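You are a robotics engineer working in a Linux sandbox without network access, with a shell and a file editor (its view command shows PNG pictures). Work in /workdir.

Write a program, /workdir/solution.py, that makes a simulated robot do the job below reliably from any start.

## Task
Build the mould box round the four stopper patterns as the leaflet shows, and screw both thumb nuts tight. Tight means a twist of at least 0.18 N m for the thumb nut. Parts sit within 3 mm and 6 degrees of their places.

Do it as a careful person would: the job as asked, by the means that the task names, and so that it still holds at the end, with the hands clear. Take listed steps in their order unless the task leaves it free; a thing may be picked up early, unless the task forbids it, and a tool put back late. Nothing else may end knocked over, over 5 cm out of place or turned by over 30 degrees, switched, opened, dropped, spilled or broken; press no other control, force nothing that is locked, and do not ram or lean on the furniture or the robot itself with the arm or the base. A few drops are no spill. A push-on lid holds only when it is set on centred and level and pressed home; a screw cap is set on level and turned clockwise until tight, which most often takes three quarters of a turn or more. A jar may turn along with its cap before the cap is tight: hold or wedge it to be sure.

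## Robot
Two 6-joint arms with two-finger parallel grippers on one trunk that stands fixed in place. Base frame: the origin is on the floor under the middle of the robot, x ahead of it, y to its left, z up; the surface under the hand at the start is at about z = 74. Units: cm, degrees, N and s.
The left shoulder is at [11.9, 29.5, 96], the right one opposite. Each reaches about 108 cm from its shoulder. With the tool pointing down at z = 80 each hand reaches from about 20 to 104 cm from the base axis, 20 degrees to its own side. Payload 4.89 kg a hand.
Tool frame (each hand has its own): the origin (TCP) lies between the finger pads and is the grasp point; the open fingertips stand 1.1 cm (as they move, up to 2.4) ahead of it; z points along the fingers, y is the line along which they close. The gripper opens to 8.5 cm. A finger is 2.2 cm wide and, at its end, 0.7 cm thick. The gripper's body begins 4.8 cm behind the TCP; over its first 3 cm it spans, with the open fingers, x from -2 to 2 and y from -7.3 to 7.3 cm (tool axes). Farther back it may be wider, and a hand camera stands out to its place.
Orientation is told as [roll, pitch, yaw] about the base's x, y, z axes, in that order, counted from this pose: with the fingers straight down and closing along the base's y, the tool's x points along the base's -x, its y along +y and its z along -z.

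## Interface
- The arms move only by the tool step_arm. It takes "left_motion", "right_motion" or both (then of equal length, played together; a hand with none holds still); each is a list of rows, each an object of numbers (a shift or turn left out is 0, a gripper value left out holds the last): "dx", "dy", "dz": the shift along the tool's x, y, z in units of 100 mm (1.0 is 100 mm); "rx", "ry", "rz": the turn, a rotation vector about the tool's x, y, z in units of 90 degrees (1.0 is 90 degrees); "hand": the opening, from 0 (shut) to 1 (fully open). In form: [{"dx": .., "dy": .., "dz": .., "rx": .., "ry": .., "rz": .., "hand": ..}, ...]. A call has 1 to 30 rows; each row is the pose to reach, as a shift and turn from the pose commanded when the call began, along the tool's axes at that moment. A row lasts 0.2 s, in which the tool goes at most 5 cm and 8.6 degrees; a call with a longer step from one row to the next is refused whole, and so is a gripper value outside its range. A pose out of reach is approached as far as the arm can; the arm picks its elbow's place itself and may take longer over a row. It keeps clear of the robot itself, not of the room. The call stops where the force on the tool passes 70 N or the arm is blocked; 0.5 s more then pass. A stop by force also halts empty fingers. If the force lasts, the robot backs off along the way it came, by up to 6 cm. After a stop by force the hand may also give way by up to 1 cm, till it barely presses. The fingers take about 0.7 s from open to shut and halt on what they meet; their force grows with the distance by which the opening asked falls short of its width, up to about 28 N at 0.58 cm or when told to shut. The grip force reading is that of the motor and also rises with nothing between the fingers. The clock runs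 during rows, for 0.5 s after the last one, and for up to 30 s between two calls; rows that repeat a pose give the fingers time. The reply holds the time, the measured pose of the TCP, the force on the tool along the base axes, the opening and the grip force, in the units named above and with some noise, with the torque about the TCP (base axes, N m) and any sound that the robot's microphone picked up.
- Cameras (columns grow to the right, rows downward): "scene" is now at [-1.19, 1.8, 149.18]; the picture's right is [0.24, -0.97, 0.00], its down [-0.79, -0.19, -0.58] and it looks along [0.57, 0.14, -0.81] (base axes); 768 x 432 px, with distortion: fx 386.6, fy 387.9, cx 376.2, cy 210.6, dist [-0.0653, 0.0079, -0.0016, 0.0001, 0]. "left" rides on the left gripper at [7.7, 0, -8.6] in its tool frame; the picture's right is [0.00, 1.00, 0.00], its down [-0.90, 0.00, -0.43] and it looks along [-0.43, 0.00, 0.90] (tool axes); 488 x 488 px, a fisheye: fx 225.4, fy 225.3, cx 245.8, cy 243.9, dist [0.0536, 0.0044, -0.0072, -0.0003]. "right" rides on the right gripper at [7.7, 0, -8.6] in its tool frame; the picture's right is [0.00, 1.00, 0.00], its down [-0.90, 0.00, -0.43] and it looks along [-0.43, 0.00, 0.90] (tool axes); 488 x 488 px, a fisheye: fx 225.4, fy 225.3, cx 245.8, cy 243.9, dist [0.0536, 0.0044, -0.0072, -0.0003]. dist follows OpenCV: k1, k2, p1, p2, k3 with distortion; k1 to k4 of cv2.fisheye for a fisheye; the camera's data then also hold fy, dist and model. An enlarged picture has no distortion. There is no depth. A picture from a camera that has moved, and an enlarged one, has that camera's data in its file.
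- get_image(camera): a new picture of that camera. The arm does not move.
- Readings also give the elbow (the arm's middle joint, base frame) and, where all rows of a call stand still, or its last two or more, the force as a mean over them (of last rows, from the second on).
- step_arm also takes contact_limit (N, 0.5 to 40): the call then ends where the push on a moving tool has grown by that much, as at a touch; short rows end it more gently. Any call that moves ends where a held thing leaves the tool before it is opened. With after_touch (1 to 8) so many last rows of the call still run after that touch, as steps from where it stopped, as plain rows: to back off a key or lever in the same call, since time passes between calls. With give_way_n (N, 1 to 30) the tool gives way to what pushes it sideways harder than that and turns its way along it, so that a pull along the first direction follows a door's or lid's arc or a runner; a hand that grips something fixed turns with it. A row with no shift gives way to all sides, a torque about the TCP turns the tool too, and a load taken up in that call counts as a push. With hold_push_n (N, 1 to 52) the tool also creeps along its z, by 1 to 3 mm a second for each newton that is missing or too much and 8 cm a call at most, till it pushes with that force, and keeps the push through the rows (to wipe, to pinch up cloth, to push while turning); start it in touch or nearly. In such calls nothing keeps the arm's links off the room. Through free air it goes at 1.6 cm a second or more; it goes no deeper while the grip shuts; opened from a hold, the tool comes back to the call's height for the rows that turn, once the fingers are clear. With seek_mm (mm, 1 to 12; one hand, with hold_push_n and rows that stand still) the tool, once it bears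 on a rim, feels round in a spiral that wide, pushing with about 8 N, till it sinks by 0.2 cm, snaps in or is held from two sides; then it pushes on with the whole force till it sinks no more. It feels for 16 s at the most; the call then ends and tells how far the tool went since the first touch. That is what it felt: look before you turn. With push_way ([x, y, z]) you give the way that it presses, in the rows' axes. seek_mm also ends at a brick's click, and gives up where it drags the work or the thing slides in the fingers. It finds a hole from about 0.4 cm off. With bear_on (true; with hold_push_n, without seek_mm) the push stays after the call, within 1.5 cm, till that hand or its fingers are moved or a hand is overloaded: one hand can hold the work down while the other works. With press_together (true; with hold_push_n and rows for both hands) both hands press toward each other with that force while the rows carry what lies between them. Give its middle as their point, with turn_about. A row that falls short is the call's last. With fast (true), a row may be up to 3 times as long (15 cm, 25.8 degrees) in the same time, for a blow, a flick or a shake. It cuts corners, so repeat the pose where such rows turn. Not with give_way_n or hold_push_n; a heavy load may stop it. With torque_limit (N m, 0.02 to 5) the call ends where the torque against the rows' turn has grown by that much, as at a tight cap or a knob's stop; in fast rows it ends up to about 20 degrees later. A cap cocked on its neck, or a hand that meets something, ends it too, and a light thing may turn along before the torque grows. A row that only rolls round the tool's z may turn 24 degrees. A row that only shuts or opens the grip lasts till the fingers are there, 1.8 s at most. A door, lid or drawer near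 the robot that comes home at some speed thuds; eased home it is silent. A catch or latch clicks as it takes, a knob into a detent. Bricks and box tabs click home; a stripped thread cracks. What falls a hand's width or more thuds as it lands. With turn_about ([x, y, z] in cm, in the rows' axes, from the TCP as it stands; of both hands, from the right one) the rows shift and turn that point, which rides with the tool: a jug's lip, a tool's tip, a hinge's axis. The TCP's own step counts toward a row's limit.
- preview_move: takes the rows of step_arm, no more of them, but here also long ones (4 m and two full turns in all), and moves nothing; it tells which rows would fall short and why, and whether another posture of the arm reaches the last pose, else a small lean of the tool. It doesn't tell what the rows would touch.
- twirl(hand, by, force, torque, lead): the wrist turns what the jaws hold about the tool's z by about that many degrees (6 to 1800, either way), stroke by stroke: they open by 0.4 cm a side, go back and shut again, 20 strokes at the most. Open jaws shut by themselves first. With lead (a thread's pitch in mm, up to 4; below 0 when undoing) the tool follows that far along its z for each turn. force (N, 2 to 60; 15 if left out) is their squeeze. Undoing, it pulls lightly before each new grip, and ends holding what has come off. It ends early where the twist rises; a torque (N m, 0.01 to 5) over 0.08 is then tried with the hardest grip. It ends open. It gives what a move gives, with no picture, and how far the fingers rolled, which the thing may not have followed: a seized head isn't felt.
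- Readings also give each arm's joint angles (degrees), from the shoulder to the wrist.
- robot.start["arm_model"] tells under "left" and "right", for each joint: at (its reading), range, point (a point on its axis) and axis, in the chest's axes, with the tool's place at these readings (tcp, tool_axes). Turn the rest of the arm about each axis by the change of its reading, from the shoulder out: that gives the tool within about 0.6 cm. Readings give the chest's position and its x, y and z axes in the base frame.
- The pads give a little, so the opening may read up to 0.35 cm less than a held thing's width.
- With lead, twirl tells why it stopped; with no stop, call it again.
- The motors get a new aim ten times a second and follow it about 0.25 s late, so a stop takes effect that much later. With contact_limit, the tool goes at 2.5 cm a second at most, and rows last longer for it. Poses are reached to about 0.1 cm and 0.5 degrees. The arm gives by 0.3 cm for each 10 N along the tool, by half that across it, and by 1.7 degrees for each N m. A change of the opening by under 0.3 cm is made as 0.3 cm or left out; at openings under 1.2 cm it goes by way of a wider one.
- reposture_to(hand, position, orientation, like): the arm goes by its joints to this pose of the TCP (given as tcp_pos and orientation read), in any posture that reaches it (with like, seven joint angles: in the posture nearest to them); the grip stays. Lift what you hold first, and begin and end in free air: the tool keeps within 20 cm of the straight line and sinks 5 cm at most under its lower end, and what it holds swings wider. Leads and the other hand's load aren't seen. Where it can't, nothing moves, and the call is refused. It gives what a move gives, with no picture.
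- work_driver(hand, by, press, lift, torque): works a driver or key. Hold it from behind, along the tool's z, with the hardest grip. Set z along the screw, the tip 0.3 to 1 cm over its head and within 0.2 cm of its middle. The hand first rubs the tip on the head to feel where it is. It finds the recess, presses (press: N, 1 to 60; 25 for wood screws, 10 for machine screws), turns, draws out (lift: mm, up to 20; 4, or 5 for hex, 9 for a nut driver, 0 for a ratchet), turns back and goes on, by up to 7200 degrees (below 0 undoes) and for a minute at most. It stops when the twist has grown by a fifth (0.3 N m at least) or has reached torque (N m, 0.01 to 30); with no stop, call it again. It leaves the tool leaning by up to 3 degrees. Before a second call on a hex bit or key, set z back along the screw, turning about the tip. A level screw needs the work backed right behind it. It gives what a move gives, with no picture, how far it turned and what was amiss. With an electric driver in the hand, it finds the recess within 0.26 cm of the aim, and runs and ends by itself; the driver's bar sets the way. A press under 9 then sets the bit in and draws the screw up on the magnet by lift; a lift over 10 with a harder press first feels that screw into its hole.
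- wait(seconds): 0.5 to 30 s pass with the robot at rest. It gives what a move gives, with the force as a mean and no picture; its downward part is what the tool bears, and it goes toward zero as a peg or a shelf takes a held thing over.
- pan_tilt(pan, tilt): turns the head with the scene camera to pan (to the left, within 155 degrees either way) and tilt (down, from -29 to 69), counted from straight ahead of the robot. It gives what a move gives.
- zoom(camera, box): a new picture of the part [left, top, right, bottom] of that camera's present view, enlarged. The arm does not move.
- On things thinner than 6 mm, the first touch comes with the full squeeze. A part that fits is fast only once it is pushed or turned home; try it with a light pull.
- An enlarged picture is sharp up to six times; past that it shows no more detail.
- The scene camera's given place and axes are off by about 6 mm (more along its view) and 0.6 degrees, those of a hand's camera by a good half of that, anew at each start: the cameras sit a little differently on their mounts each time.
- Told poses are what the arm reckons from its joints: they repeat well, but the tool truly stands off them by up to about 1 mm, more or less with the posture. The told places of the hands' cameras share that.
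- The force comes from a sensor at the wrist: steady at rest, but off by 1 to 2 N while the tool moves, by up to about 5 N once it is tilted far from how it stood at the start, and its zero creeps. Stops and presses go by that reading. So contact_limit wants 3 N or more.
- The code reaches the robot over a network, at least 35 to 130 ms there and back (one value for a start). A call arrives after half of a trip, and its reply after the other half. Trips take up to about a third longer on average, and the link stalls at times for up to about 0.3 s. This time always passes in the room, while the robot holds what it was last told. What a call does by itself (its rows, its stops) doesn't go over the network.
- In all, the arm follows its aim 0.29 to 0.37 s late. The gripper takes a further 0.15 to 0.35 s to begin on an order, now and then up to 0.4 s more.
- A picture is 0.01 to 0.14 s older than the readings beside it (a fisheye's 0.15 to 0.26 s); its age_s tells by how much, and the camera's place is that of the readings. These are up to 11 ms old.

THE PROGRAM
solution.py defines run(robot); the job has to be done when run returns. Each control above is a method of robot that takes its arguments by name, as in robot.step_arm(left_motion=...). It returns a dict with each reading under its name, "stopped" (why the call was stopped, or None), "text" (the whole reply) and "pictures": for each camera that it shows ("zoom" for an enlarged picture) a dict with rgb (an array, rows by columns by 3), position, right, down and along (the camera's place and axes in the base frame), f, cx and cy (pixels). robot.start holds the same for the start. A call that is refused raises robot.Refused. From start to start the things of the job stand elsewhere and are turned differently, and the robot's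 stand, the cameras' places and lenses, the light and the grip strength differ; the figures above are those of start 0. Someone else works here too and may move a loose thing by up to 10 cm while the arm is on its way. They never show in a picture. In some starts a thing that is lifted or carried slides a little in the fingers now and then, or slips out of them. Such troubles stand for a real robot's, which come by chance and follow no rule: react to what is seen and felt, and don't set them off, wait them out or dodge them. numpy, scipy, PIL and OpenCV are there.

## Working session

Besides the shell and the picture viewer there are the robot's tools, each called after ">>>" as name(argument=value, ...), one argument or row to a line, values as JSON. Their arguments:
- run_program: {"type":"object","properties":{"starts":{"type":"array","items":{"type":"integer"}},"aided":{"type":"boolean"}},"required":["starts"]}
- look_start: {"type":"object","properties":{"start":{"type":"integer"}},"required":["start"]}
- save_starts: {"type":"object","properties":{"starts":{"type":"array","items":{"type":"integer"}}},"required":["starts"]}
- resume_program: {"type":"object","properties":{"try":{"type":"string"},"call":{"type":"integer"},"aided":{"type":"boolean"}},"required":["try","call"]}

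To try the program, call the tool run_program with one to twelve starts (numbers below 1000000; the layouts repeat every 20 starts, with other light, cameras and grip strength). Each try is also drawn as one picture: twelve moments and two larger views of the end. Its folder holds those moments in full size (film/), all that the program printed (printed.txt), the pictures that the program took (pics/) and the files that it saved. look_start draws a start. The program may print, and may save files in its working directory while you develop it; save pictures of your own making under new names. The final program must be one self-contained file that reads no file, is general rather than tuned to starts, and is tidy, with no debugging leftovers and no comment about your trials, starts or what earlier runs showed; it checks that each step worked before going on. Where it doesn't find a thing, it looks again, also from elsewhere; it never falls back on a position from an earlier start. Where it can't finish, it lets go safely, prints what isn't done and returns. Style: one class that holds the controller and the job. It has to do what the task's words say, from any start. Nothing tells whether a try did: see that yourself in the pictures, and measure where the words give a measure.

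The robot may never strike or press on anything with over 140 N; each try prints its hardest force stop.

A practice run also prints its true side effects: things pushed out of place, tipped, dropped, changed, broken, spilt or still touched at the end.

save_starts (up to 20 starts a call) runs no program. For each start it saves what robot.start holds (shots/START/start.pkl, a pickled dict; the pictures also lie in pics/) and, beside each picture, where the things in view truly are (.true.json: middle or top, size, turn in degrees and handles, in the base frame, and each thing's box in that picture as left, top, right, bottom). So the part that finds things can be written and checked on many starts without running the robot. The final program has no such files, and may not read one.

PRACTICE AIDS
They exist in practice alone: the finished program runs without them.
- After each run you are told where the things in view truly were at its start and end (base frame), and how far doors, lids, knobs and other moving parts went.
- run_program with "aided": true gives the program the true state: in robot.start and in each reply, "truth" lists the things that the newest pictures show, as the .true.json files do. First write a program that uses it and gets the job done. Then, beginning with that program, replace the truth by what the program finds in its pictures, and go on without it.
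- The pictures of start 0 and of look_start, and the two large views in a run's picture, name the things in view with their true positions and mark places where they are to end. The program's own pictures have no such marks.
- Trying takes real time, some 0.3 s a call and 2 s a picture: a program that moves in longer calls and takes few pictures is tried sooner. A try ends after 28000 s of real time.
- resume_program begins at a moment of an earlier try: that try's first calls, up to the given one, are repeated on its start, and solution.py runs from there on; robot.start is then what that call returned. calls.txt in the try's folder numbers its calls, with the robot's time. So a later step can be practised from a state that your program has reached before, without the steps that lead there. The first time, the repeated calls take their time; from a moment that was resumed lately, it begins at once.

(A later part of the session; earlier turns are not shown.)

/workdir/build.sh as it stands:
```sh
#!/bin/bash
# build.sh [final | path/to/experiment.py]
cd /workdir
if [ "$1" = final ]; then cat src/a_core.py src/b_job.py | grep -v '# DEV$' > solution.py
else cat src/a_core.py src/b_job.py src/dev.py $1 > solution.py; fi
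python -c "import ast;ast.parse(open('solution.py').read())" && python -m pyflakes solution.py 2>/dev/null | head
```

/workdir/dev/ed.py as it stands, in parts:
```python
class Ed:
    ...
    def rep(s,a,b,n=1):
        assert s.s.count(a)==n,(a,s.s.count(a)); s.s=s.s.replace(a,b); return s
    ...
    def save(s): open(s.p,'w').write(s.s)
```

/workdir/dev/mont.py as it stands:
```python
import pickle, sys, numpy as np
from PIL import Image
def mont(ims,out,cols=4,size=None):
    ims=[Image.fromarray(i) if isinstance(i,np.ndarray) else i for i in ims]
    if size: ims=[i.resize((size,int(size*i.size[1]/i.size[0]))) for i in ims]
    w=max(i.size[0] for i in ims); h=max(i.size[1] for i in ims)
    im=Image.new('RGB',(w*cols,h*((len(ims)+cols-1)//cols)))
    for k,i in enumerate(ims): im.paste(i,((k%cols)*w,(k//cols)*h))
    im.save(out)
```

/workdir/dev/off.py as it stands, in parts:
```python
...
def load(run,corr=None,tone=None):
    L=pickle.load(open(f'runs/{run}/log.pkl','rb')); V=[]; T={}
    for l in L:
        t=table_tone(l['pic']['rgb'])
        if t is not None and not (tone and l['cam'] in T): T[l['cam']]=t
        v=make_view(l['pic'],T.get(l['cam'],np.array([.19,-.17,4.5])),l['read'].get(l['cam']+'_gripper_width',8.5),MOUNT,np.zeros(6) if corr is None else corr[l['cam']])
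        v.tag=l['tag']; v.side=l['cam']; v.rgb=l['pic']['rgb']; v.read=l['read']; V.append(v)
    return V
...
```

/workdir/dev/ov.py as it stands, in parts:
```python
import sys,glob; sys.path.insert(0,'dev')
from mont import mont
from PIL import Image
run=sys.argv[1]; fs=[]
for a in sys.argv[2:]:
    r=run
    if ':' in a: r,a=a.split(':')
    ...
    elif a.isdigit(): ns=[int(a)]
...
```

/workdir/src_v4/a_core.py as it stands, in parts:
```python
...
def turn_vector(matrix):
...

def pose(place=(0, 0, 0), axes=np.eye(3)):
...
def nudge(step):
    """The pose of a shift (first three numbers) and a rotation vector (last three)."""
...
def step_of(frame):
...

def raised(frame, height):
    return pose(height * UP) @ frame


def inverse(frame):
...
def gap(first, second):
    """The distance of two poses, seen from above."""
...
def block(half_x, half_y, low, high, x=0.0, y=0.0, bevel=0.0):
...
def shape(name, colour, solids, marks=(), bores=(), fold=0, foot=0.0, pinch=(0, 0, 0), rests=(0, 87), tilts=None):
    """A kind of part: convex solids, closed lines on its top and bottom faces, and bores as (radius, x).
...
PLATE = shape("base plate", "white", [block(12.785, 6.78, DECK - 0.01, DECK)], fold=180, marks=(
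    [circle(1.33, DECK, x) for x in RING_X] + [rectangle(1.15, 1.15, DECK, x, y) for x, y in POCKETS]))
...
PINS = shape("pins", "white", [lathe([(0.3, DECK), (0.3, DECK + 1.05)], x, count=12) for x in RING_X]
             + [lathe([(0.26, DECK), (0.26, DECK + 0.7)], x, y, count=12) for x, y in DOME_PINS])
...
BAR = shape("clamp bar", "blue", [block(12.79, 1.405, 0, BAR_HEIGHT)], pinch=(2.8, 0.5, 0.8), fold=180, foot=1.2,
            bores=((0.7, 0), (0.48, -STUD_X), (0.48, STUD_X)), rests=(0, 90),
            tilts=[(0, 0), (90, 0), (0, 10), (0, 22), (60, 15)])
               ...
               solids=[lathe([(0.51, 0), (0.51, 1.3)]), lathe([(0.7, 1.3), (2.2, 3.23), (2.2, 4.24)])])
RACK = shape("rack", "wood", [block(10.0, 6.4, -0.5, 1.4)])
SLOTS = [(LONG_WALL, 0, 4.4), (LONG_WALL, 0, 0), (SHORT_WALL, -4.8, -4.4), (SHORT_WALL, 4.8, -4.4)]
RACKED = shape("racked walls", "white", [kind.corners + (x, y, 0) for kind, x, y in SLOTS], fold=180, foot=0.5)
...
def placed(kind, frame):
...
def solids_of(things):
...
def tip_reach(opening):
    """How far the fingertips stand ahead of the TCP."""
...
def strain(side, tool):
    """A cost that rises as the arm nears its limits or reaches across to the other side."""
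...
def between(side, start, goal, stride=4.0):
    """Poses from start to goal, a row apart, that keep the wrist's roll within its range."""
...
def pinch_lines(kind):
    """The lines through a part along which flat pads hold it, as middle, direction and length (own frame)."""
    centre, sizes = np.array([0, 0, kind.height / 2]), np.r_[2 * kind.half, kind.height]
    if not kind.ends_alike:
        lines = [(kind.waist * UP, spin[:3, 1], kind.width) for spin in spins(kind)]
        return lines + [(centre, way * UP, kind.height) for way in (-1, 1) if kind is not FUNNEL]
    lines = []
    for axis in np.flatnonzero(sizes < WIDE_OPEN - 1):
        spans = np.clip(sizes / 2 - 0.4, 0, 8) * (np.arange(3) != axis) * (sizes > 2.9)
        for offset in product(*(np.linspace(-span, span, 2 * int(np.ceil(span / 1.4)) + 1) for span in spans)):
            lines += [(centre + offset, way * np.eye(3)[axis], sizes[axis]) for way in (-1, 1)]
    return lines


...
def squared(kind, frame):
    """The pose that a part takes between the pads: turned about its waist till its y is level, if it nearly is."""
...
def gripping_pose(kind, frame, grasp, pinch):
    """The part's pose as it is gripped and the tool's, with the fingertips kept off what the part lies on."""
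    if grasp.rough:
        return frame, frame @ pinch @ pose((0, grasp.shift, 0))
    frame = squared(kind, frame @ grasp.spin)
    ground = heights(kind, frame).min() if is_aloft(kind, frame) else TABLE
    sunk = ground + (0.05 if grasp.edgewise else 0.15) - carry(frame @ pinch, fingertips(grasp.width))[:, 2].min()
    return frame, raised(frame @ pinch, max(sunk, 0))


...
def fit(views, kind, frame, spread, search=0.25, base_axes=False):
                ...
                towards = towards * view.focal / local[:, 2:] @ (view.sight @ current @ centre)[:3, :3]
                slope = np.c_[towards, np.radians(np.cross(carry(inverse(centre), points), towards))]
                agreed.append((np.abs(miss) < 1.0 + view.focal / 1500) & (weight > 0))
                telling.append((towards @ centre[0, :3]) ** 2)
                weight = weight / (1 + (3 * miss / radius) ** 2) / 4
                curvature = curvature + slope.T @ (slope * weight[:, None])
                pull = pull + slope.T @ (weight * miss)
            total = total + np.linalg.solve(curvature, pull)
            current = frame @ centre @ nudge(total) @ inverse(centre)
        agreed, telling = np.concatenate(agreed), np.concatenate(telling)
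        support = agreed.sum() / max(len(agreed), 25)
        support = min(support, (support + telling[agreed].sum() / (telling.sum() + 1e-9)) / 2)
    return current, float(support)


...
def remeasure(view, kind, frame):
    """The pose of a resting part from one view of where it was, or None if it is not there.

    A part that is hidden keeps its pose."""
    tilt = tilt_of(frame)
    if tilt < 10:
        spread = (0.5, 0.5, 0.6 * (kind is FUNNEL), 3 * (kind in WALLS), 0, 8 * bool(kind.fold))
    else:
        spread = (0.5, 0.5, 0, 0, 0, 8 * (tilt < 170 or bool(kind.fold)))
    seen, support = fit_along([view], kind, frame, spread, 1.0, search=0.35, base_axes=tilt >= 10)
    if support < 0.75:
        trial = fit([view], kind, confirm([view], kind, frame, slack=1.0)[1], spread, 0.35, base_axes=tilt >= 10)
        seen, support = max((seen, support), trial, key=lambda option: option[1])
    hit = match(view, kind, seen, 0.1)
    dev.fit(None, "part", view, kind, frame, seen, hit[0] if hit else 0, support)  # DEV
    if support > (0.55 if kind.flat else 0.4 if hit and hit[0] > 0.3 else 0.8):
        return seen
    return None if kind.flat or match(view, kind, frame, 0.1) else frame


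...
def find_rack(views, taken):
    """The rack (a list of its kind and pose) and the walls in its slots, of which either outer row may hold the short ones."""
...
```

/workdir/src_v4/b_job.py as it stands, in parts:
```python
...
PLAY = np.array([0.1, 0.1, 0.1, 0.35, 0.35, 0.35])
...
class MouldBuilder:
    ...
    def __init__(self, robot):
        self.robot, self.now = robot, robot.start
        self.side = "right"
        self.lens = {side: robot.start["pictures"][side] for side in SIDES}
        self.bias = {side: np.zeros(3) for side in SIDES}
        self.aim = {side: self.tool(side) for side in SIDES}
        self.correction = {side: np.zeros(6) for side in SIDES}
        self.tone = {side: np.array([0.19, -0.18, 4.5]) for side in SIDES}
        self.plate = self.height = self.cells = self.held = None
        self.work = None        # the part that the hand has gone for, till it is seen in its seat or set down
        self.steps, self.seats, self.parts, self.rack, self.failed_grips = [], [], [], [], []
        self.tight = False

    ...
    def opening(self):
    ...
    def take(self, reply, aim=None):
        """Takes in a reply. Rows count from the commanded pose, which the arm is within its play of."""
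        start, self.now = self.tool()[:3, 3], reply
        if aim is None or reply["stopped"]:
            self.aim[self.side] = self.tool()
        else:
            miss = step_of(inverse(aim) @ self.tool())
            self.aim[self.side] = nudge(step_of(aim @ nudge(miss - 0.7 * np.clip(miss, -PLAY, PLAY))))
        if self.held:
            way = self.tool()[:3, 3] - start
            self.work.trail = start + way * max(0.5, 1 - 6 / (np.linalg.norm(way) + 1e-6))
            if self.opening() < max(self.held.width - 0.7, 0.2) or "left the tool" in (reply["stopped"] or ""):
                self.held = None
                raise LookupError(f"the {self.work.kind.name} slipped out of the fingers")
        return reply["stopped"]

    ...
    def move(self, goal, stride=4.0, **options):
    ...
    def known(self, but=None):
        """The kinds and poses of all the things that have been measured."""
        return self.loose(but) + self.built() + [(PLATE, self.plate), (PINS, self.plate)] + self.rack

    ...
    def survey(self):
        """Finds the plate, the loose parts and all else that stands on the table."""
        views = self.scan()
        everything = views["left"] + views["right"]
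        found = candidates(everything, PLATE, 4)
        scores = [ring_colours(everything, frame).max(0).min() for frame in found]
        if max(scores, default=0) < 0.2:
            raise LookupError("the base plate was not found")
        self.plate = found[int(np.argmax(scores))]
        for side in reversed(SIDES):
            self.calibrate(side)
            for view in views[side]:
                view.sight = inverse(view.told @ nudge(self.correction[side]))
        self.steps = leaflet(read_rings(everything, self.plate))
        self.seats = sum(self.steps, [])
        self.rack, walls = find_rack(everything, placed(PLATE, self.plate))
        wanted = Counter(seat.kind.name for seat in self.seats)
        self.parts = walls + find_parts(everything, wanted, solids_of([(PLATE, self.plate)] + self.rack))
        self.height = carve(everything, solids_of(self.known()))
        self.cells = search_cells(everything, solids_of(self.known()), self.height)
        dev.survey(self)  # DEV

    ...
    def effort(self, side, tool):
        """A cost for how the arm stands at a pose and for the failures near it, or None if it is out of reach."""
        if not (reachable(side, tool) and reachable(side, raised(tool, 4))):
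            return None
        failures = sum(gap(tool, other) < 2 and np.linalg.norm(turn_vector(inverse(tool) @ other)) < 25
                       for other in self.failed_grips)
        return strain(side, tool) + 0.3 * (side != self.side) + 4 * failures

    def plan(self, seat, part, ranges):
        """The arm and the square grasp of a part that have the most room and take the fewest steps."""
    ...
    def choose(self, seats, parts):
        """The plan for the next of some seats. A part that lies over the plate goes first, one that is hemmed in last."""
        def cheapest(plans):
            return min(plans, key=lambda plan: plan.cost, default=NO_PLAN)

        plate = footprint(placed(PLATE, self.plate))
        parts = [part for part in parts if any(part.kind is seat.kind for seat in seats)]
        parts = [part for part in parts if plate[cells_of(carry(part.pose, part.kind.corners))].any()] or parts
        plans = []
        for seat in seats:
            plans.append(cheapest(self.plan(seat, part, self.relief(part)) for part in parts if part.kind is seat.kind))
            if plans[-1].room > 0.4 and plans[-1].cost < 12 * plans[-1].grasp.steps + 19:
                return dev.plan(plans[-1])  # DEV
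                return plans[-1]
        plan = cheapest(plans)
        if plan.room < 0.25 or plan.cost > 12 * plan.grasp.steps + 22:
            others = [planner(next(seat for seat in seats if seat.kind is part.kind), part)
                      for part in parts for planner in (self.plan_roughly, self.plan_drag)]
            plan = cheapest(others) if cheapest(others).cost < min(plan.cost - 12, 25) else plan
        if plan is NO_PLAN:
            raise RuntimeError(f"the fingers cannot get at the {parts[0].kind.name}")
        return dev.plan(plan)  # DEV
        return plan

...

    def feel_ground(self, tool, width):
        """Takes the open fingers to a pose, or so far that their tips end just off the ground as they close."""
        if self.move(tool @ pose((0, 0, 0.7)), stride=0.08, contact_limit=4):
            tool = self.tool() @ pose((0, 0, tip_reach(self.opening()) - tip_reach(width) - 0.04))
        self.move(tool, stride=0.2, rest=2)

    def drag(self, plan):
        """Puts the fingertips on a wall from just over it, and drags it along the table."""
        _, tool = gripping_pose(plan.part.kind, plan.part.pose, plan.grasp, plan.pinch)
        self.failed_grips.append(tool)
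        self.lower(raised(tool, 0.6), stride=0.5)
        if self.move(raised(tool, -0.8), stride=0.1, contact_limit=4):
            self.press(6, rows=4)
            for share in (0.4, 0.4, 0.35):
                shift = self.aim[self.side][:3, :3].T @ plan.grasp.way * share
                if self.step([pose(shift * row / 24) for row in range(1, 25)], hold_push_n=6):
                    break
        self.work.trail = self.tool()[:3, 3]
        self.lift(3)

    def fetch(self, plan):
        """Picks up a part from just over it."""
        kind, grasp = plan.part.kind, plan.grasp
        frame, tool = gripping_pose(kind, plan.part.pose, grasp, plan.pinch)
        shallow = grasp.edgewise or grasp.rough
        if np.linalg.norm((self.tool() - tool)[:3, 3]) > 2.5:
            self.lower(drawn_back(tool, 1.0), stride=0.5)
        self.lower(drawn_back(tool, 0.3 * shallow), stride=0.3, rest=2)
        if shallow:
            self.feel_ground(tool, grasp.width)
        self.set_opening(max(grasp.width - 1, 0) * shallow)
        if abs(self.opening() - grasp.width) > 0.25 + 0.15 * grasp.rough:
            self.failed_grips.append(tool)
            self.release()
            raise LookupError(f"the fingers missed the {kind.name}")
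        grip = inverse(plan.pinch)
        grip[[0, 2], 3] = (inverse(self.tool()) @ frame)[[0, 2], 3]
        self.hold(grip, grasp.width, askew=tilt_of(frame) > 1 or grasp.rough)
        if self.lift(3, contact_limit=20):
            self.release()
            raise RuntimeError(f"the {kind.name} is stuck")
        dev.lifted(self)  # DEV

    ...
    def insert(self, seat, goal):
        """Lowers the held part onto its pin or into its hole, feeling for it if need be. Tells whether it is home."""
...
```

```bash
cd /workdir && grep -n -E "fit part|TRIAL|TROUBLE|located" runs/015_start10/log.txt | sed -n 18,50p | cut -c1-200; for r in 10 16 17 4; do grep -c "fit part" runs/015_start$r/log.txt; grep "fit part" runs/015_start$r/log.txt | awk '{print $NF}' | sort -n | head -8 | tr '\n' ' '; echo; done; S=480 C=3 python dev/ov.py 015_start10 72-74
```

```text
201:  fit part #61 long wall [56.08,28.05,74.2] yaw -0.70 d [-0.06,-0.,0.02] [-0.,0.05,0.] q 0.78 sup 0.97
208:TRIAL A long wall True z0 75.44 w0 7.52 z1 75.91 dz 0.00 w 6.00 F -0.10 w2 6.00 g 31.80
213:  fit part #62 long wall [56.12,28.04,74.21] yaw -0.71 d [0.04,-0.,0.01] [-0.,-0.01,-0.] q 0.65 sup 1.00
215:  fit part #63 long wall [56.08,28.07,74.21] yaw -0.67 d [-0.04,0.,-0.04] [-0.,0.04,0.] q 0.78 sup 0.96
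222:TRIAL B long wall True z0 75.43 w0 7.48 z1 75.75 dz 0.13 w 6.00 F 1.40 w2 6.00 g 31.90
227:  fit part #64 long wall [56.14,28.06,74.21] yaw -0.64 d [0.06,0.,0.01] [-0.,0.03,-0.] q 0.63 sup 1.00
229:  fit part #65 long wall [56.26,28.06,74.21] yaw -0.63 d [0.12,0.,-0.] [-0.,0.01,0.] q 0.67 sup 0.99
236:TRIAL C long wall True z0 75.43 w0 7.48 z1 75.65 dz 0.24 w 6.00 F 6.10 w2 6.00 g 32.50
241:  fit part #66 long wall [56.14,28.11,74.21] yaw -1.03 d [-0.11,0.,-0.04] [0.,-0.4,0.] q 0.64 sup 1.00
243:  fit part #67 long wall [56.11,28.13,74.21] yaw -0.99 d [-0.04,0.,-0.02] [-0.,0.04,-0.] q 0.80 sup 0.99
252:TRIAL D long wall True z0 75.71 w0 6.60 z1 75.71 dz 0.16 w 6.00 F 7.60 w2 6.00 g 32.00
257:  fit part #68 long wall [56.28,28.17,74.21] yaw -1.58 d [0.17,0.,-0.05] [0.,-0.59,0.] q 0.63 sup 1.00
259:  fit part #69 long wall [56.39,28.18,74.21] yaw -1.60 d [0.11,0.,-0.01] [0.,-0.02,0.] q 0.66 sup 0.98
266:TRIAL A long wall True z0 75.45 w0 7.52 z1 75.91 dz 0.04 w 6.00 F 1.50 w2 6.00 g 32.10
271:  fit part #70 long wall [56.34,27.96,74.21] yaw -1.20 d [-0.04,0.,0.21] [-0.,0.39,-0.] q 0.56 sup 0.83
273:  fit part #71 long wall [56.56,27.86,74.21] yaw -1.07 d [0.22,0.,0.09] [-0.,0.11,-0.] q 0.49 sup 0.67
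280:TRIAL B long wall True z0 75.44 w0 7.52 z1 75.78 dz 0.10 w 6.04 F 2.10 w2 6.04 g 32.10
285:  fit part #72 long wall [56.81,27.81,74.24] yaw -0.32 d [0.26,0.01,0.05] [-0.,0.75,-0.] q 0.17 sup 0.57
287:  fit part #73 long wall [58.05,27.76,74.27] yaw -0.24 d [1.34,0.03,0.04] [-0.,0.04,-0.] q 0.17 sup 0.66
291:  fit part #74 long wall [52.27,27.76,74.44] yaw -0.32 d [-7.13,0.26,0.03] [0.,-0.3,-0.] q 0.00 sup 0.49
292:TROUBLE LookupError('the long wall is not where it was')
335:located long wall [75, 76, 77, 78] [56.12,24.85,74.24] tilt 90.00 yaw -0.32 scores 1.05 0.62 0.50
369:located long wall [79, 80, 81, 82] [56.14,24.85,74.26] tilt 90.00 yaw -0.33 scores 0.89 0.43 0.37
371:  fit part #83 long wall [56.26,27.82,74.2] yaw -0.31 d [0.1,-0.,0.03] [-0.,0.01,-0.] q 0.63 sup 1.00
373:  fit part #84 long wall [56.32,27.85,74.2] yaw -0.29 d [0.07,-0.,-0.03] [0.,0.02,0.] q 0.70 sup 0.98
382:TRIAL D long wall True z0 75.70 w0 6.60 z1 75.69 dz 0.18 w 6.04 F 7.70 w2 6.04 g 33.40
387:  fit part #85 long wall [56.31,27.96,74.2] yaw -1.10 d [-0.02,-0.,-0.12] [-0.,-0.81,-0.] q 0.63 sup 1.00
389:  fit part #86 long wall [56.43,27.97,74.2] yaw -1.09 d [0.12,-0.,-0.01] [-0.,0.01,0.] q 0.69 sup 0.99
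396:TRIAL A long wall True z0 75.45 w0 7.52 z1 75.93 dz 0.01 w 6.00 F 0.00 w2 6.00 g 31.90
401:  fit part #87 long wall [56.33,27.95,74.2] yaw -0.95 d [-0.1,-0.,0.03] [-0.,0.13,-0.] q 0.65 sup 0.99
403:  fit part #88 long wall [56.26,27.96,74.2] yaw -0.94 d [-0.07,-0.,-0.01] [-0.,0.02,0.] q 0.78 sup 0.97
410:TRIAL B long wall True z0 75.43 w0 7.52 z1 75.84 dz 0.03 w 6.00 F 1.70 w2 6.00 g 31.70
415:  fit part #89 long wall [56.33,28.1,74.2] yaw -0.98 d [0.06,-0.,-0.14] [-0.,-0.05,-0.] q 0.66 sup 1.00
73
0.44 0.47 0.49 0.57 0.63 0.66 0.67 0.71 
27
0.76 0.79 0.85 0.86 0.88 0.90 0.92 0.93 
73
0.41 0.55 0.66 0.75 0.81 0.83 0.87 0.89 
46
0.21 0.57 0.64 0.66 0.94 0.95 0.96 0.96 
```

View /workdir/view/a.png

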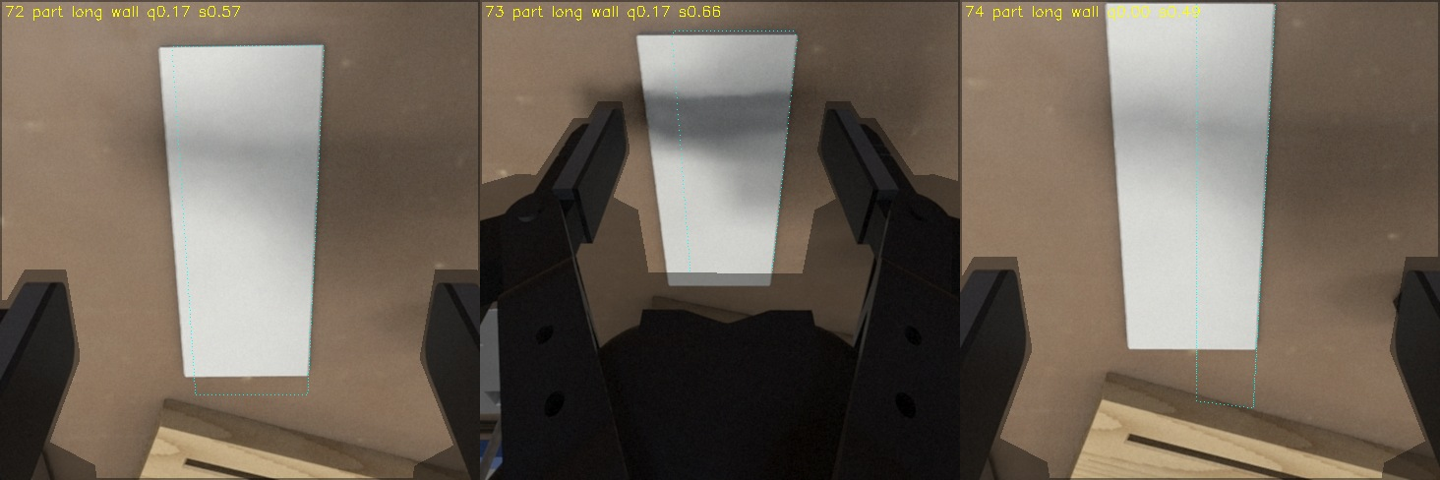

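```bash
cd /workdir && cat > dev/t43.py <<'E'
import pickle,numpy as np
R=pickle.load(open('runs/015_start10/views.pkl','rb'))
for r in R:
    if 56<=r['n']<=86:
        for f in r.get('fits',[]): print(r['n'],'%.1e'%np.abs(f['after'][:3,:3]@f['after'][:3,:3].T-np.eye(3)).max(),end=' | ')
print()
import glob
for p in sorted(glob.glob('runs/01[2-4]*/views.pkl')):
    R=pickle.load(open(p,'rb'))
    m=max([np.abs(f['after'][:3,:3]@f['after'][:3,:3].T-np.eye(3)).max() for r in R for f in r.get('fits',[])] or [0])
    if m>1e-6: print(p,m)
E
python dev/t43.py; cat dev/t33.py; cat dev/t31.py | head -50; cat dev/x_drop.py
```

```text
56 6.3e-09 | 57 1.9e-08 | 58 5.6e-08 | 59 1.7e-07 | 60 5.1e-07 | 61 1.5e-06 | 62 4.6e-06 | 63 1.4e-05 | 64 4.1e-05 | 65 1.2e-04 | 66 3.7e-04 | 67 1.1e-03 | 68 3.3e-03 | 69 1.0e-02 | 70 3.0e-02 | 71 9.4e-02 | 72 3.1e-01 | 73 1.2e+00 | 74 1.0e+01 | 83 2.2e-13 | 84 6.5e-13 | 85 1.9e-12 | 86 5.8e-12 | 
runs/013_start12/views.pkl 0.46828996602235706
runs/013_start14/views.pkl 0.025167599819097775
runs/013_start6/views.pkl 0.9837072237928438
runs/014_start16/views.pkl 0.06173451143346931
runs/014_start17/views.pkl 5.760828153533737e-05
from t31 import *
for a in sys.argv[1:]:
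    run,n=a.split(':'); run='013_start'+run if '_' not in run else run; n=int(n)
    f=f'/tmp/reloc_{run}_{n}.pkl'
    if not os.path.exists(f):
        V,k,s,c,known,F=relocate(run,n); pickle.dump(F,open(f,'wb'))
    V,k,low,s=search_of(run,n); c=cached(run); known=known_of(s,c); F=pickle.load(open(f,'rb'))
    b=builder(c,s['plate'],known); part=SimpleNamespace(kind=MK[k.name],pose=F[0].pose); b.parts.append(part)
    seat=[x for x in b.seats if x.kind is part.kind and not x.filled][0]
    print('##',a,F[0].score,middle_of(k,part.pose),tilt_of(part.pose))
    bounds=M.facets(b.known(part),middle_of(k,part.pose),40)
    print('ways',list(M.drag_ways(part.kind,part.pose,bounds,b.relief(part),M.relief(b.height,[]))))
    for p in (b.plan(seat,part,b.relief(part)),b.plan_roughly(seat,part),b.plan_drag(seat,part)):
        if p is not M.NO_PLAN: M.dev.plan(p)
        else: print('none')
"""plan offline on recorded searches"""
from t28 import *
import types
src=open('src/a_core.py').read()+open('src/b_job.py').read()+open('src/dev.py').read()
M=types.ModuleType('m'); exec(compile(src,'all','exec'),M.__dict__)
class Out:
    def write(s,t): sys.stdout.write(t if not t.startswith('   rest') else '')
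    def flush(s): pass
M.dev.log=lambda *a: a[0]!='   rest' and print(*[M.dev.fmt(x) for x in a])
MK={k.name:k for k in M.LOOSE_KINDS+[M.PLATE,M.STUDS,M.RACK,*M.WALLS]}
def builder(c,plate,known,side='left'):
    b=M.MouldBuilder.__new__(M.MouldBuilder); b.side=side; b.plate=plate; b.height=c['height']; b.failed_grips=[]; b.held=None
    b.rack=[(M.RACK,T) for k,T in known if k.name=='rack']; b.parts=[]
    order=[None]*4; 
    for k,T in known:
        L=inverse(plate)@T
        if 'pattern' in k.name and abs(L[1,3])<.1 and abs(L[2,3]-1.8)<.1: order[int(np.argmin(np.abs(np.array(RING_X)-L[0,3])))]=k.colour
    rest=[x for x in PATTERNS if x not in order]; order=[o or rest.pop(0) for o in order]
    b.steps=M.leaflet(order); b.seats=sum(b.steps,[])
    for k,T in known:
        if k.name in('rack','studs','base plate'): continue
        h=[s for s in b.seats if s.kind.name==k.name and is_home(k,plate@s.pose,T)]
        if h: h[0].filled=True
        else: b.parts.append(SimpleNamespace(kind=MK[k.name],pose=T))
    return b
if __name__=='__main__':
    ims=[]
    for a in sys.argv[1:]:
        run,n=a.split(':'); run='013_start'+run if '_' not in run else run; n=int(n)
        f=f'/tmp/reloc_{run}_{n}.pkl'
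        if not os.path.exists(f):
            V,k,s,c,known,F=relocate(run,n); pickle.dump(F,open(f,'wb'))
        V,k,low,s=search_of(run,n); c=cached(run); known=known_of(s,c); F=pickle.load(open(f,'rb'))
        b=builder(c,s['plate'],known); part=SimpleNamespace(kind=MK[k.name],pose=F[0].pose); b.parts.append(part)
        seats=[x for x in b.seats if x.kind is part.kind and not x.filled]
        print('##',a,k.name,round(F[0].score,2),'tilt',round(tilt_of(part.pose)),end=' '); t=time.time()
        try: p=b.choose(seats,[part])
        except RuntimeError as e: print(e); p=None
        print('   %.1fs'%(time.time()-t))
        for v in (V[0],V[2]):
            im=(255*(v.rgb/255.)**.75).astype(np.uint8); im=np.ascontiguousarray(im); draw(v,k,part.pose,im)
            if p:
                _,T=M.gripping_pose(part.kind,part.pose,p.grasp,p.pinch)
                for T2,col in [(T,(255,0,255))]+([(pose(p.grasp.way)@T,(0,255,0))] if p.grasp.way is not None else []):
                    for sol in M.finger_solids(p.grasp.opening)[0::3]:
                        u=project(v,carry(T2,sol)); cv2.polylines(im,[u[4:].astype(np.int32)],True,col,2); cv2.polylines(im,[cv2.convexHull(u.astype(np.int32))],True,col,1)
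            ims.append(crop(v,middle_of(k,part.pose),k.size+5+6*bool(p and p.grasp.way is not None),im))
    show(ims,6,250)


import random
DROP_P={'locating dome':.3,'corner post':.3,'long wall':.5,'short wall':.5,'clamp bar':.7,'thumb nut':.5,'funnel':.8}
DROP_SEED=2
REPEATS=4
def experiment(b):
    rng=random.Random(int(1000*b.now['left_tcp_pos'][0]+b.now['right_tcp_pos'][1]*77)+DROP_SEED)
    st=SimpleNamespace(pending=None,last=-1)
    def hook(b):
        n=sum(x.filled for x in b.seats)
        if n!=st.last and tilt_of(b.work.pose)<5 and rng.random()<DROP_P.get(b.held.kind.name,.3): st.pending=0 if rng.random()<.2 else rng.randint(2,10)
        st.last=n
    dev.hook=hook; orig=b.step
    def step(shifts,opening=None,**options):
        if st.pending is None or not b.held:
            st.pending=None; return orig(shifts,opening,**options)
        if st.pending>=len(shifts): st.pending=len(shifts)-1
        k=st.pending; st.pending=None
        shifts=(shifts+[shifts[-1]]*2)[:min(k+2,30)] if k else [pose()]*3
        rows=[dict(zip(("dx","dy","dz","rx","ry","rz"),(step_of(s)/ROW_UNITS).tolist())) for s in shifts]
        rows[k]['hand']=min((b.opening()+1.0)/8.5,1)
        reply=dict(b.robot.step_arm(**{f"{b.side}_motion":rows})); reply['stopped']='left the tool (dev)'
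        dev.log('DROP',b.held.kind.name,'row',k,b.tool()[:3,3],np.array(reply[b.side+'_tcp_pos']))
        dev.step(b,reply,len(rows),options,b.aim[b.side]@shifts[-1])
        return b.take(reply)
    b.step=step
    b.run()
```

```bash
cd /workdir && cat > /tmp/e1.py <<'E'
import sys; sys.path.insert(0,'dev')
from ed import Ed
a=Ed('src/a_core.py')
a.rep('''def raised(frame, height):''','''def rigid(frame):
    """The pose without the rounding errors that its axes have gathered."""
    return nudge(step_of(frame))


def raised(frame, height):''')
a.rep("            current = frame @ centre @ nudge(total) @ inverse(centre)\n","            current = rigid(frame @ centre @ nudge(total) @ inverse(centre))\n")
a.rep('''RACK = shape("rack", "wood", [block(10.0, 6.4, -0.5, 1.4)])
''','''STAND = shape("bar stand", "wood", [block(7.5, 0.6, -1.2, -0.4)] + [block(0.6, 2.6, -1.2, 0, x) for x in (-7.5, 7.5)])
RACK = shape("rack", "wood", [block(10.0, 6.4, -0.5, 1.4)])
''')
a.rep("0.4 if hit and hit[0] > 0.3 else 0.8)","0.4 if hit and hit[0] > 0.3 else 0.6)")
a.rep('''        spans = np.clip(sizes / 2 - 0.4, 0, 8) * (np.arange(3) != axis) * (sizes > 2.9)
        for offset in product(*(np.linspace(-span, span, 2 * int(np.ceil(span / 1.4)) + 1) for span in spans)):
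''','''        spans = (sizes / 2 - 0.4) * (np.arange(3) != axis) * (sizes > 2.9)
        for offset in product(*(np.linspace(-span, span, 2 * min(int(np.ceil(span / 1.4)), 6) + 1) for span in spans)):
''')
a.rep("    frame = squared(kind, frame @ grasp.spin)\n","    frame = (levelled if grasp.edgewise else squared)(kind, frame @ grasp.spin)\n")
a.save()
b=Ed('src/b_job.py')
b.rep("self.aim[self.side] = nudge(step_of(aim @ nudge(miss - 0.7 * np.clip(miss, -PLAY, PLAY))))","self.aim[self.side] = rigid(aim @ nudge(miss - 0.7 * np.clip(miss, -PLAY, PLAY)))")
b.rep("self.parts, self.rack, self.failed_grips","self.parts, self.stands, self.failed_grips")
b.rep("(PINS, self.plate)] + self.rack","(PINS, self.plate)] + self.stands")
b.rep('''        self.rack, walls = find_rack(everything, placed(PLATE, self.plate))
''','''        rack, walls = find_rack(everything, placed(PLATE, self.plate))
''')
b.rep('''solids_of([(PLATE, self.plate)] + self.rack))
''','''solids_of([(PLATE, self.plate)] + rack))
        self.stands = rack + [(STAND, part.pose) for part in self.parts if part.kind is BAR]
''')
b.rep('''        failures = sum(gap(tool, other) < 2 and np.linalg.norm(turn_vector(inverse(tool) @ other)) < 25
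                       for other in self.failed_grips)
        return strain(side, tool) + 0.3 * (side != self.side) + 4 * failures
''','''        failures = sum(gap(tool, other) < 2 and abs(tool[:3, 1] @ other[:3, 1]) > 0.9 and tool[:3, 2] @ other[:3, 2] > 0.9
                       for other in self.failed_grips)
        return strain(side, tool) + 0.3 * (side != self.side) + 5 * failures
''')
b.between("    def feel_ground(self, tool, width):","    def drag(self, plan):",'''    def feel_ground(self, tool, grasp):
        """Takes the open fingers to a pose, or so far that their tips end at the ground as they close.

        They have to press on it lightly to get hold of a wall's edges."""
        if self.move(tool @ pose((0, 0, 0.9)), stride=0.08, contact_limit=4) or grasp.edgewise:
            play = -0.18 if grasp.edgewise else 0.04
            tool = self.tool() @ pose((0, 0, tip_reach(self.opening()) - tip_reach(grasp.width) - play))
        self.move(tool, stride=0.2, rest=2)

''')
b.rep("self.feel_ground(tool, grasp.width)","self.feel_ground(tool, grasp)")
b.rep("pose((0, 0, 0.9)), stride=0.08, contact_limit=4) or","pose((0, 0, 0.9 if grasp.edgewise else 0.7)), stride=0.08, contact_limit=4) or")
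b.save()
E
python /tmp/e1.py && sed -i 's/b.rack=\[(M.RACK,T) for k,T in known if k.name==.rack.\]/b.stands=[(M.RACK,T) for k,T in known if k.name=="rack"]+[(M.STAND,T) for n,T in c["parts"] if n=="clamp bar"]/' dev/t31.py && grep -n "\.rack" dev/*.py | cut -c1-150; grep -n "located clamp" runs/014_start17/log.txt | cut -c1-150
```

```text
dev/e1.py:140:        self.seats, self.parts, self.rack, self.failed_grips = [], [], [], []
dev/e1.py:142:        self.steps, self.seats, self.parts, self.rack, self.failed_grips = [], [], [], [], []
dev/e1.py:162:        self.rack = find_rack(self.parts)
dev/e1.py:165:        self.rack, walls = find_rack(everything, placed(PLATE, self.plate))
dev/e1.py:167:        self.parts = walls + find_parts(everything, wanted, placed(PLATE, self.plate) + self.rack)
1425:located clamp bar [307, 308, 309, 310] [76.74,18.17,74.49] tilt 0.00 yaw 88.91 scores 0.75 0.54 0.54
1443:located clamp bar [311, 312, 313, 314] [76.75,19.43,74.48] tilt 0.00 yaw 88.88 scores 0.87 0.54 0.52
1475:located clamp bar [317, 318, 319, 320] [76.74,19.45,74.49] tilt 0.00 yaw 88.94 scores 0.94 0.52 0.50
1493:located clamp bar [321, 322, 323, 324] [76.69,19.46,74.76] tilt 13.19 yaw 88.95 scores 0.81 0.60 0.54
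1523:located clamp bar [326, 327, 328, 329] [76.7,19.44,74.74] tilt 11.31 yaw 88.93 scores 0.83 0.52 0.52
1543:located clamp bar [330, 331, 332, 333] none scores 0.64 0.58 0.54
1566:located clamp bar [334, 335, 336, 337] [76.76,19.42,74.48] tilt 0.00 yaw 89.16 scores 0.87 0.44 0.43
1597:located clamp bar [340, 341, 342, 343] [76.75,19.44,74.49] tilt 0.00 yaw 88.92 scores 0.94 0.63 0.54
1617:located clamp bar [344, 345, 346, 347] [76.69,19.44,74.73] tilt 8.61 yaw 88.95 scores 0.80 0.56 0.53
```

```bash
cd /workdir && time python dev/t31.py 014_start17:314 014_start17:324 2>&1 | cut -c1-250; python dev/t33.py 014_start17:314 | cut -c1-250
```

```text
## 014_start17:314 clamp bar 0.81 tilt 0 plan clamp bar left [76.71,19.43,74.48] pitch -0.00 slant 0 edge False steps 0 room -0.15 cost 27.04 direct True
   4.7s
## 014_start17:324 clamp bar 0.82 tilt 17 plan clamp bar left [76.76,19.46,74.73] pitch -0.01 slant 0 edge False steps 0 room -0.15 cost 27.90 direct True
   1.2s
## 014_start17:314 0.8052631578947369 [76.71 19.43 74.48] 0.0
ways []
plan clamp bar left [76.71,19.43,74.48] pitch -0.00 slant 0 edge False steps 0 room -0.15 cost 27.04 direct True
plan clamp bar left [76.71,19.43,74.48] pitch 0 slant 0 edge False steps 0 room 0.06 cost 17.13 direct False ROUGH w 2.81 open 3.56 shift -0.22 base 7.10 z [0.,-0.,-1.] y [-1.,0.02,-0.]
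none
real	0m49.452s
user	0m54.869s
sys	0m0.173s
```

View /workdir/view/a.png

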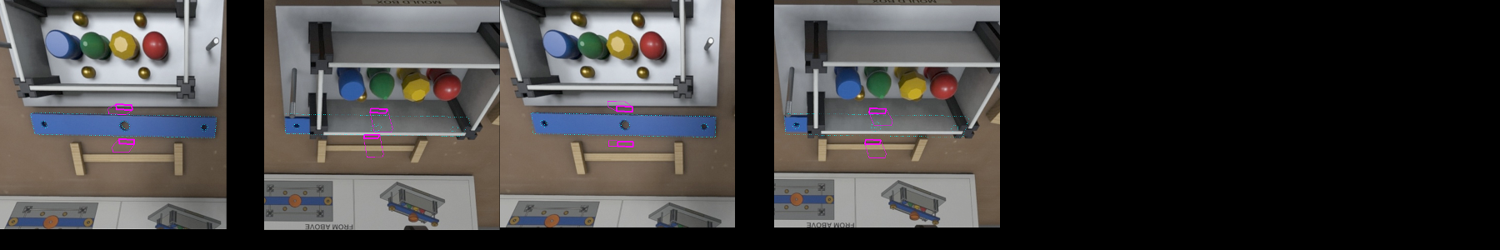

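```bash
cd /workdir && python - <<'E'
import sys; sys.path.insert(0,'dev')
from ed import Ed
b=Ed('src/b_job.py')
b.rep("plan = cheapest(others) if cheapest(others).cost < min(plan.cost - 12, 25) else plan","plan = cheapest(others) if cheapest(others).cost < min(plan.cost - 12 * (plan.room > 0), 25) else plan")
b.save()
E
cat dev/t34.py; time python dev/t34.py 2>&1 | cut -c1-220 | tail -30;  python dev/t31.py 014_start17:314 014_start17:324 2>&1 | cut -c1-250
```

```text
import glob
from t31 import *
M.dev.plan=lambda p:p
for run in sorted(glob.glob('runs/012_*')+glob.glob('runs/013_*')):
    run=run[5:]; c=cached(run)
    A=RACK.corners; B=c['rack'][0]; R_,e_=Rotation.align_vectors(B-B.mean(0),A-A.mean(0))
    known=[(KINDS[n],T) for n,T in c['parts']]+[(RACK,pose(B.mean(0)-R_.apply(A.mean(0)),R_.as_matrix()))]
    b=builder(c,c['plate'],known); t=time.time(); out=[]
    for seats in b.steps:
        while (empty:=[s for s in seats if not s.filled]):
            t1=time.time(); p=b.choose(empty,b.parts); b.side=p.side
            if p.spot is None or p.room<.4 or p.grasp.slant or time.time()-t1>3: out.append(f'{p.part.kind.name}({p.side[0]} r{p.room:.2f} c{p.cost:.0f} s{p.grasp.slant} {"ROUGH" if p.grasp.rough else ""}{"" if p.spot is not None else " indirect"} {time.time()-t1:.1f}s)')
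            p.seat.filled=True; b.parts=[x for x in b.parts if x is not p.part]
    print(run,'%.0fs'%(time.time()-t),*out,flush=True)
012_start0 3s corner post(l r0.81 c3 s0 ROUGH indirect 1.0s)
012_start10 2s locating dome(r r0.75 c15 s30  indirect 0.1s) corner post(l r1.65 c11 s45  indirect 0.0s)
012_start15 2s funnel(r r2.25 c4 s15  0.1s)
012_start17 2s ball pattern(r r1.35 c11 s30  indirect 0.1s) corner post(l r3.75 c8 s15  indirect 0.1s)
012_start2 2s locating dome(r r1.14 c11 s15  indirect 0.1s) corner post(l r3.21 c9 s15  indirect 0.0s) clamp bar(l r1.27 c4 s15  0.0s)
012_start4 2s
012_start5 2s locating dome(r r1.95 c8 s15  indirect 0.1s) corner post(l r3.75 c8 s15  indirect 0.1s)
012_start9 2s corner post(l r2.12 c9 s15  indirect 0.1s) corner post(l r4.05 c11 s30  indirect 0.0s) thumb nut(r r1.35 c12 s30  indirect 0.1s)
013_start1 2s thumb nut(r r2.19 c6 s0  indirect 0.1s)
013_start11 2s
013_start12 2s
013_start13 2s
013_start14 2s corner post(l r1.05 c10 s15  indirect 0.1s)
013_start16 2s corner post(l r3.08 c8 s15  indirect 0.1s)
013_start18 2s drum pattern(r r1.95 c8 s15  indirect 0.1s) corner post(l r5.37 c9 s15  indirect 0.1s)
013_start19 2s
013_start3 2s
013_start6 2s
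013_start7 2s
013_start8 2s
## 014_start17:314 clamp bar 0.81 tilt 0 plan clamp bar left [76.71,19.43,74.48] pitch 0 slant 0 edge False steps 0 room 0.06 cost 17.13 direct False ROUGH w 2.81 open 3.56 shift -0.22 base 7.10 z [0.,-0.,-1.] y [-1.,0.02,-0.]
   5.1s
## 014_start17:324 clamp bar 0.82 tilt 17 plan clamp bar left [76.76,19.46,74.73] pitch -0.01 slant 0 edge False steps 0 room -0.15 cost 27.90 direct True
   1.3s
real	0m39.647s
user	0m35.451s
sys	0m3.972s
```

```bash
cd /workdir && sed -i 's/^DROP_SEED=2/DROP_SEED=3/; s/^REPEATS=4/REPEATS=5/' dev/x_drop.py && ./build.sh dev/x_drop.py && python -c "import solution" && rm -rf src_v5 && cp -r src src_v5
```

```text
(no output)
```

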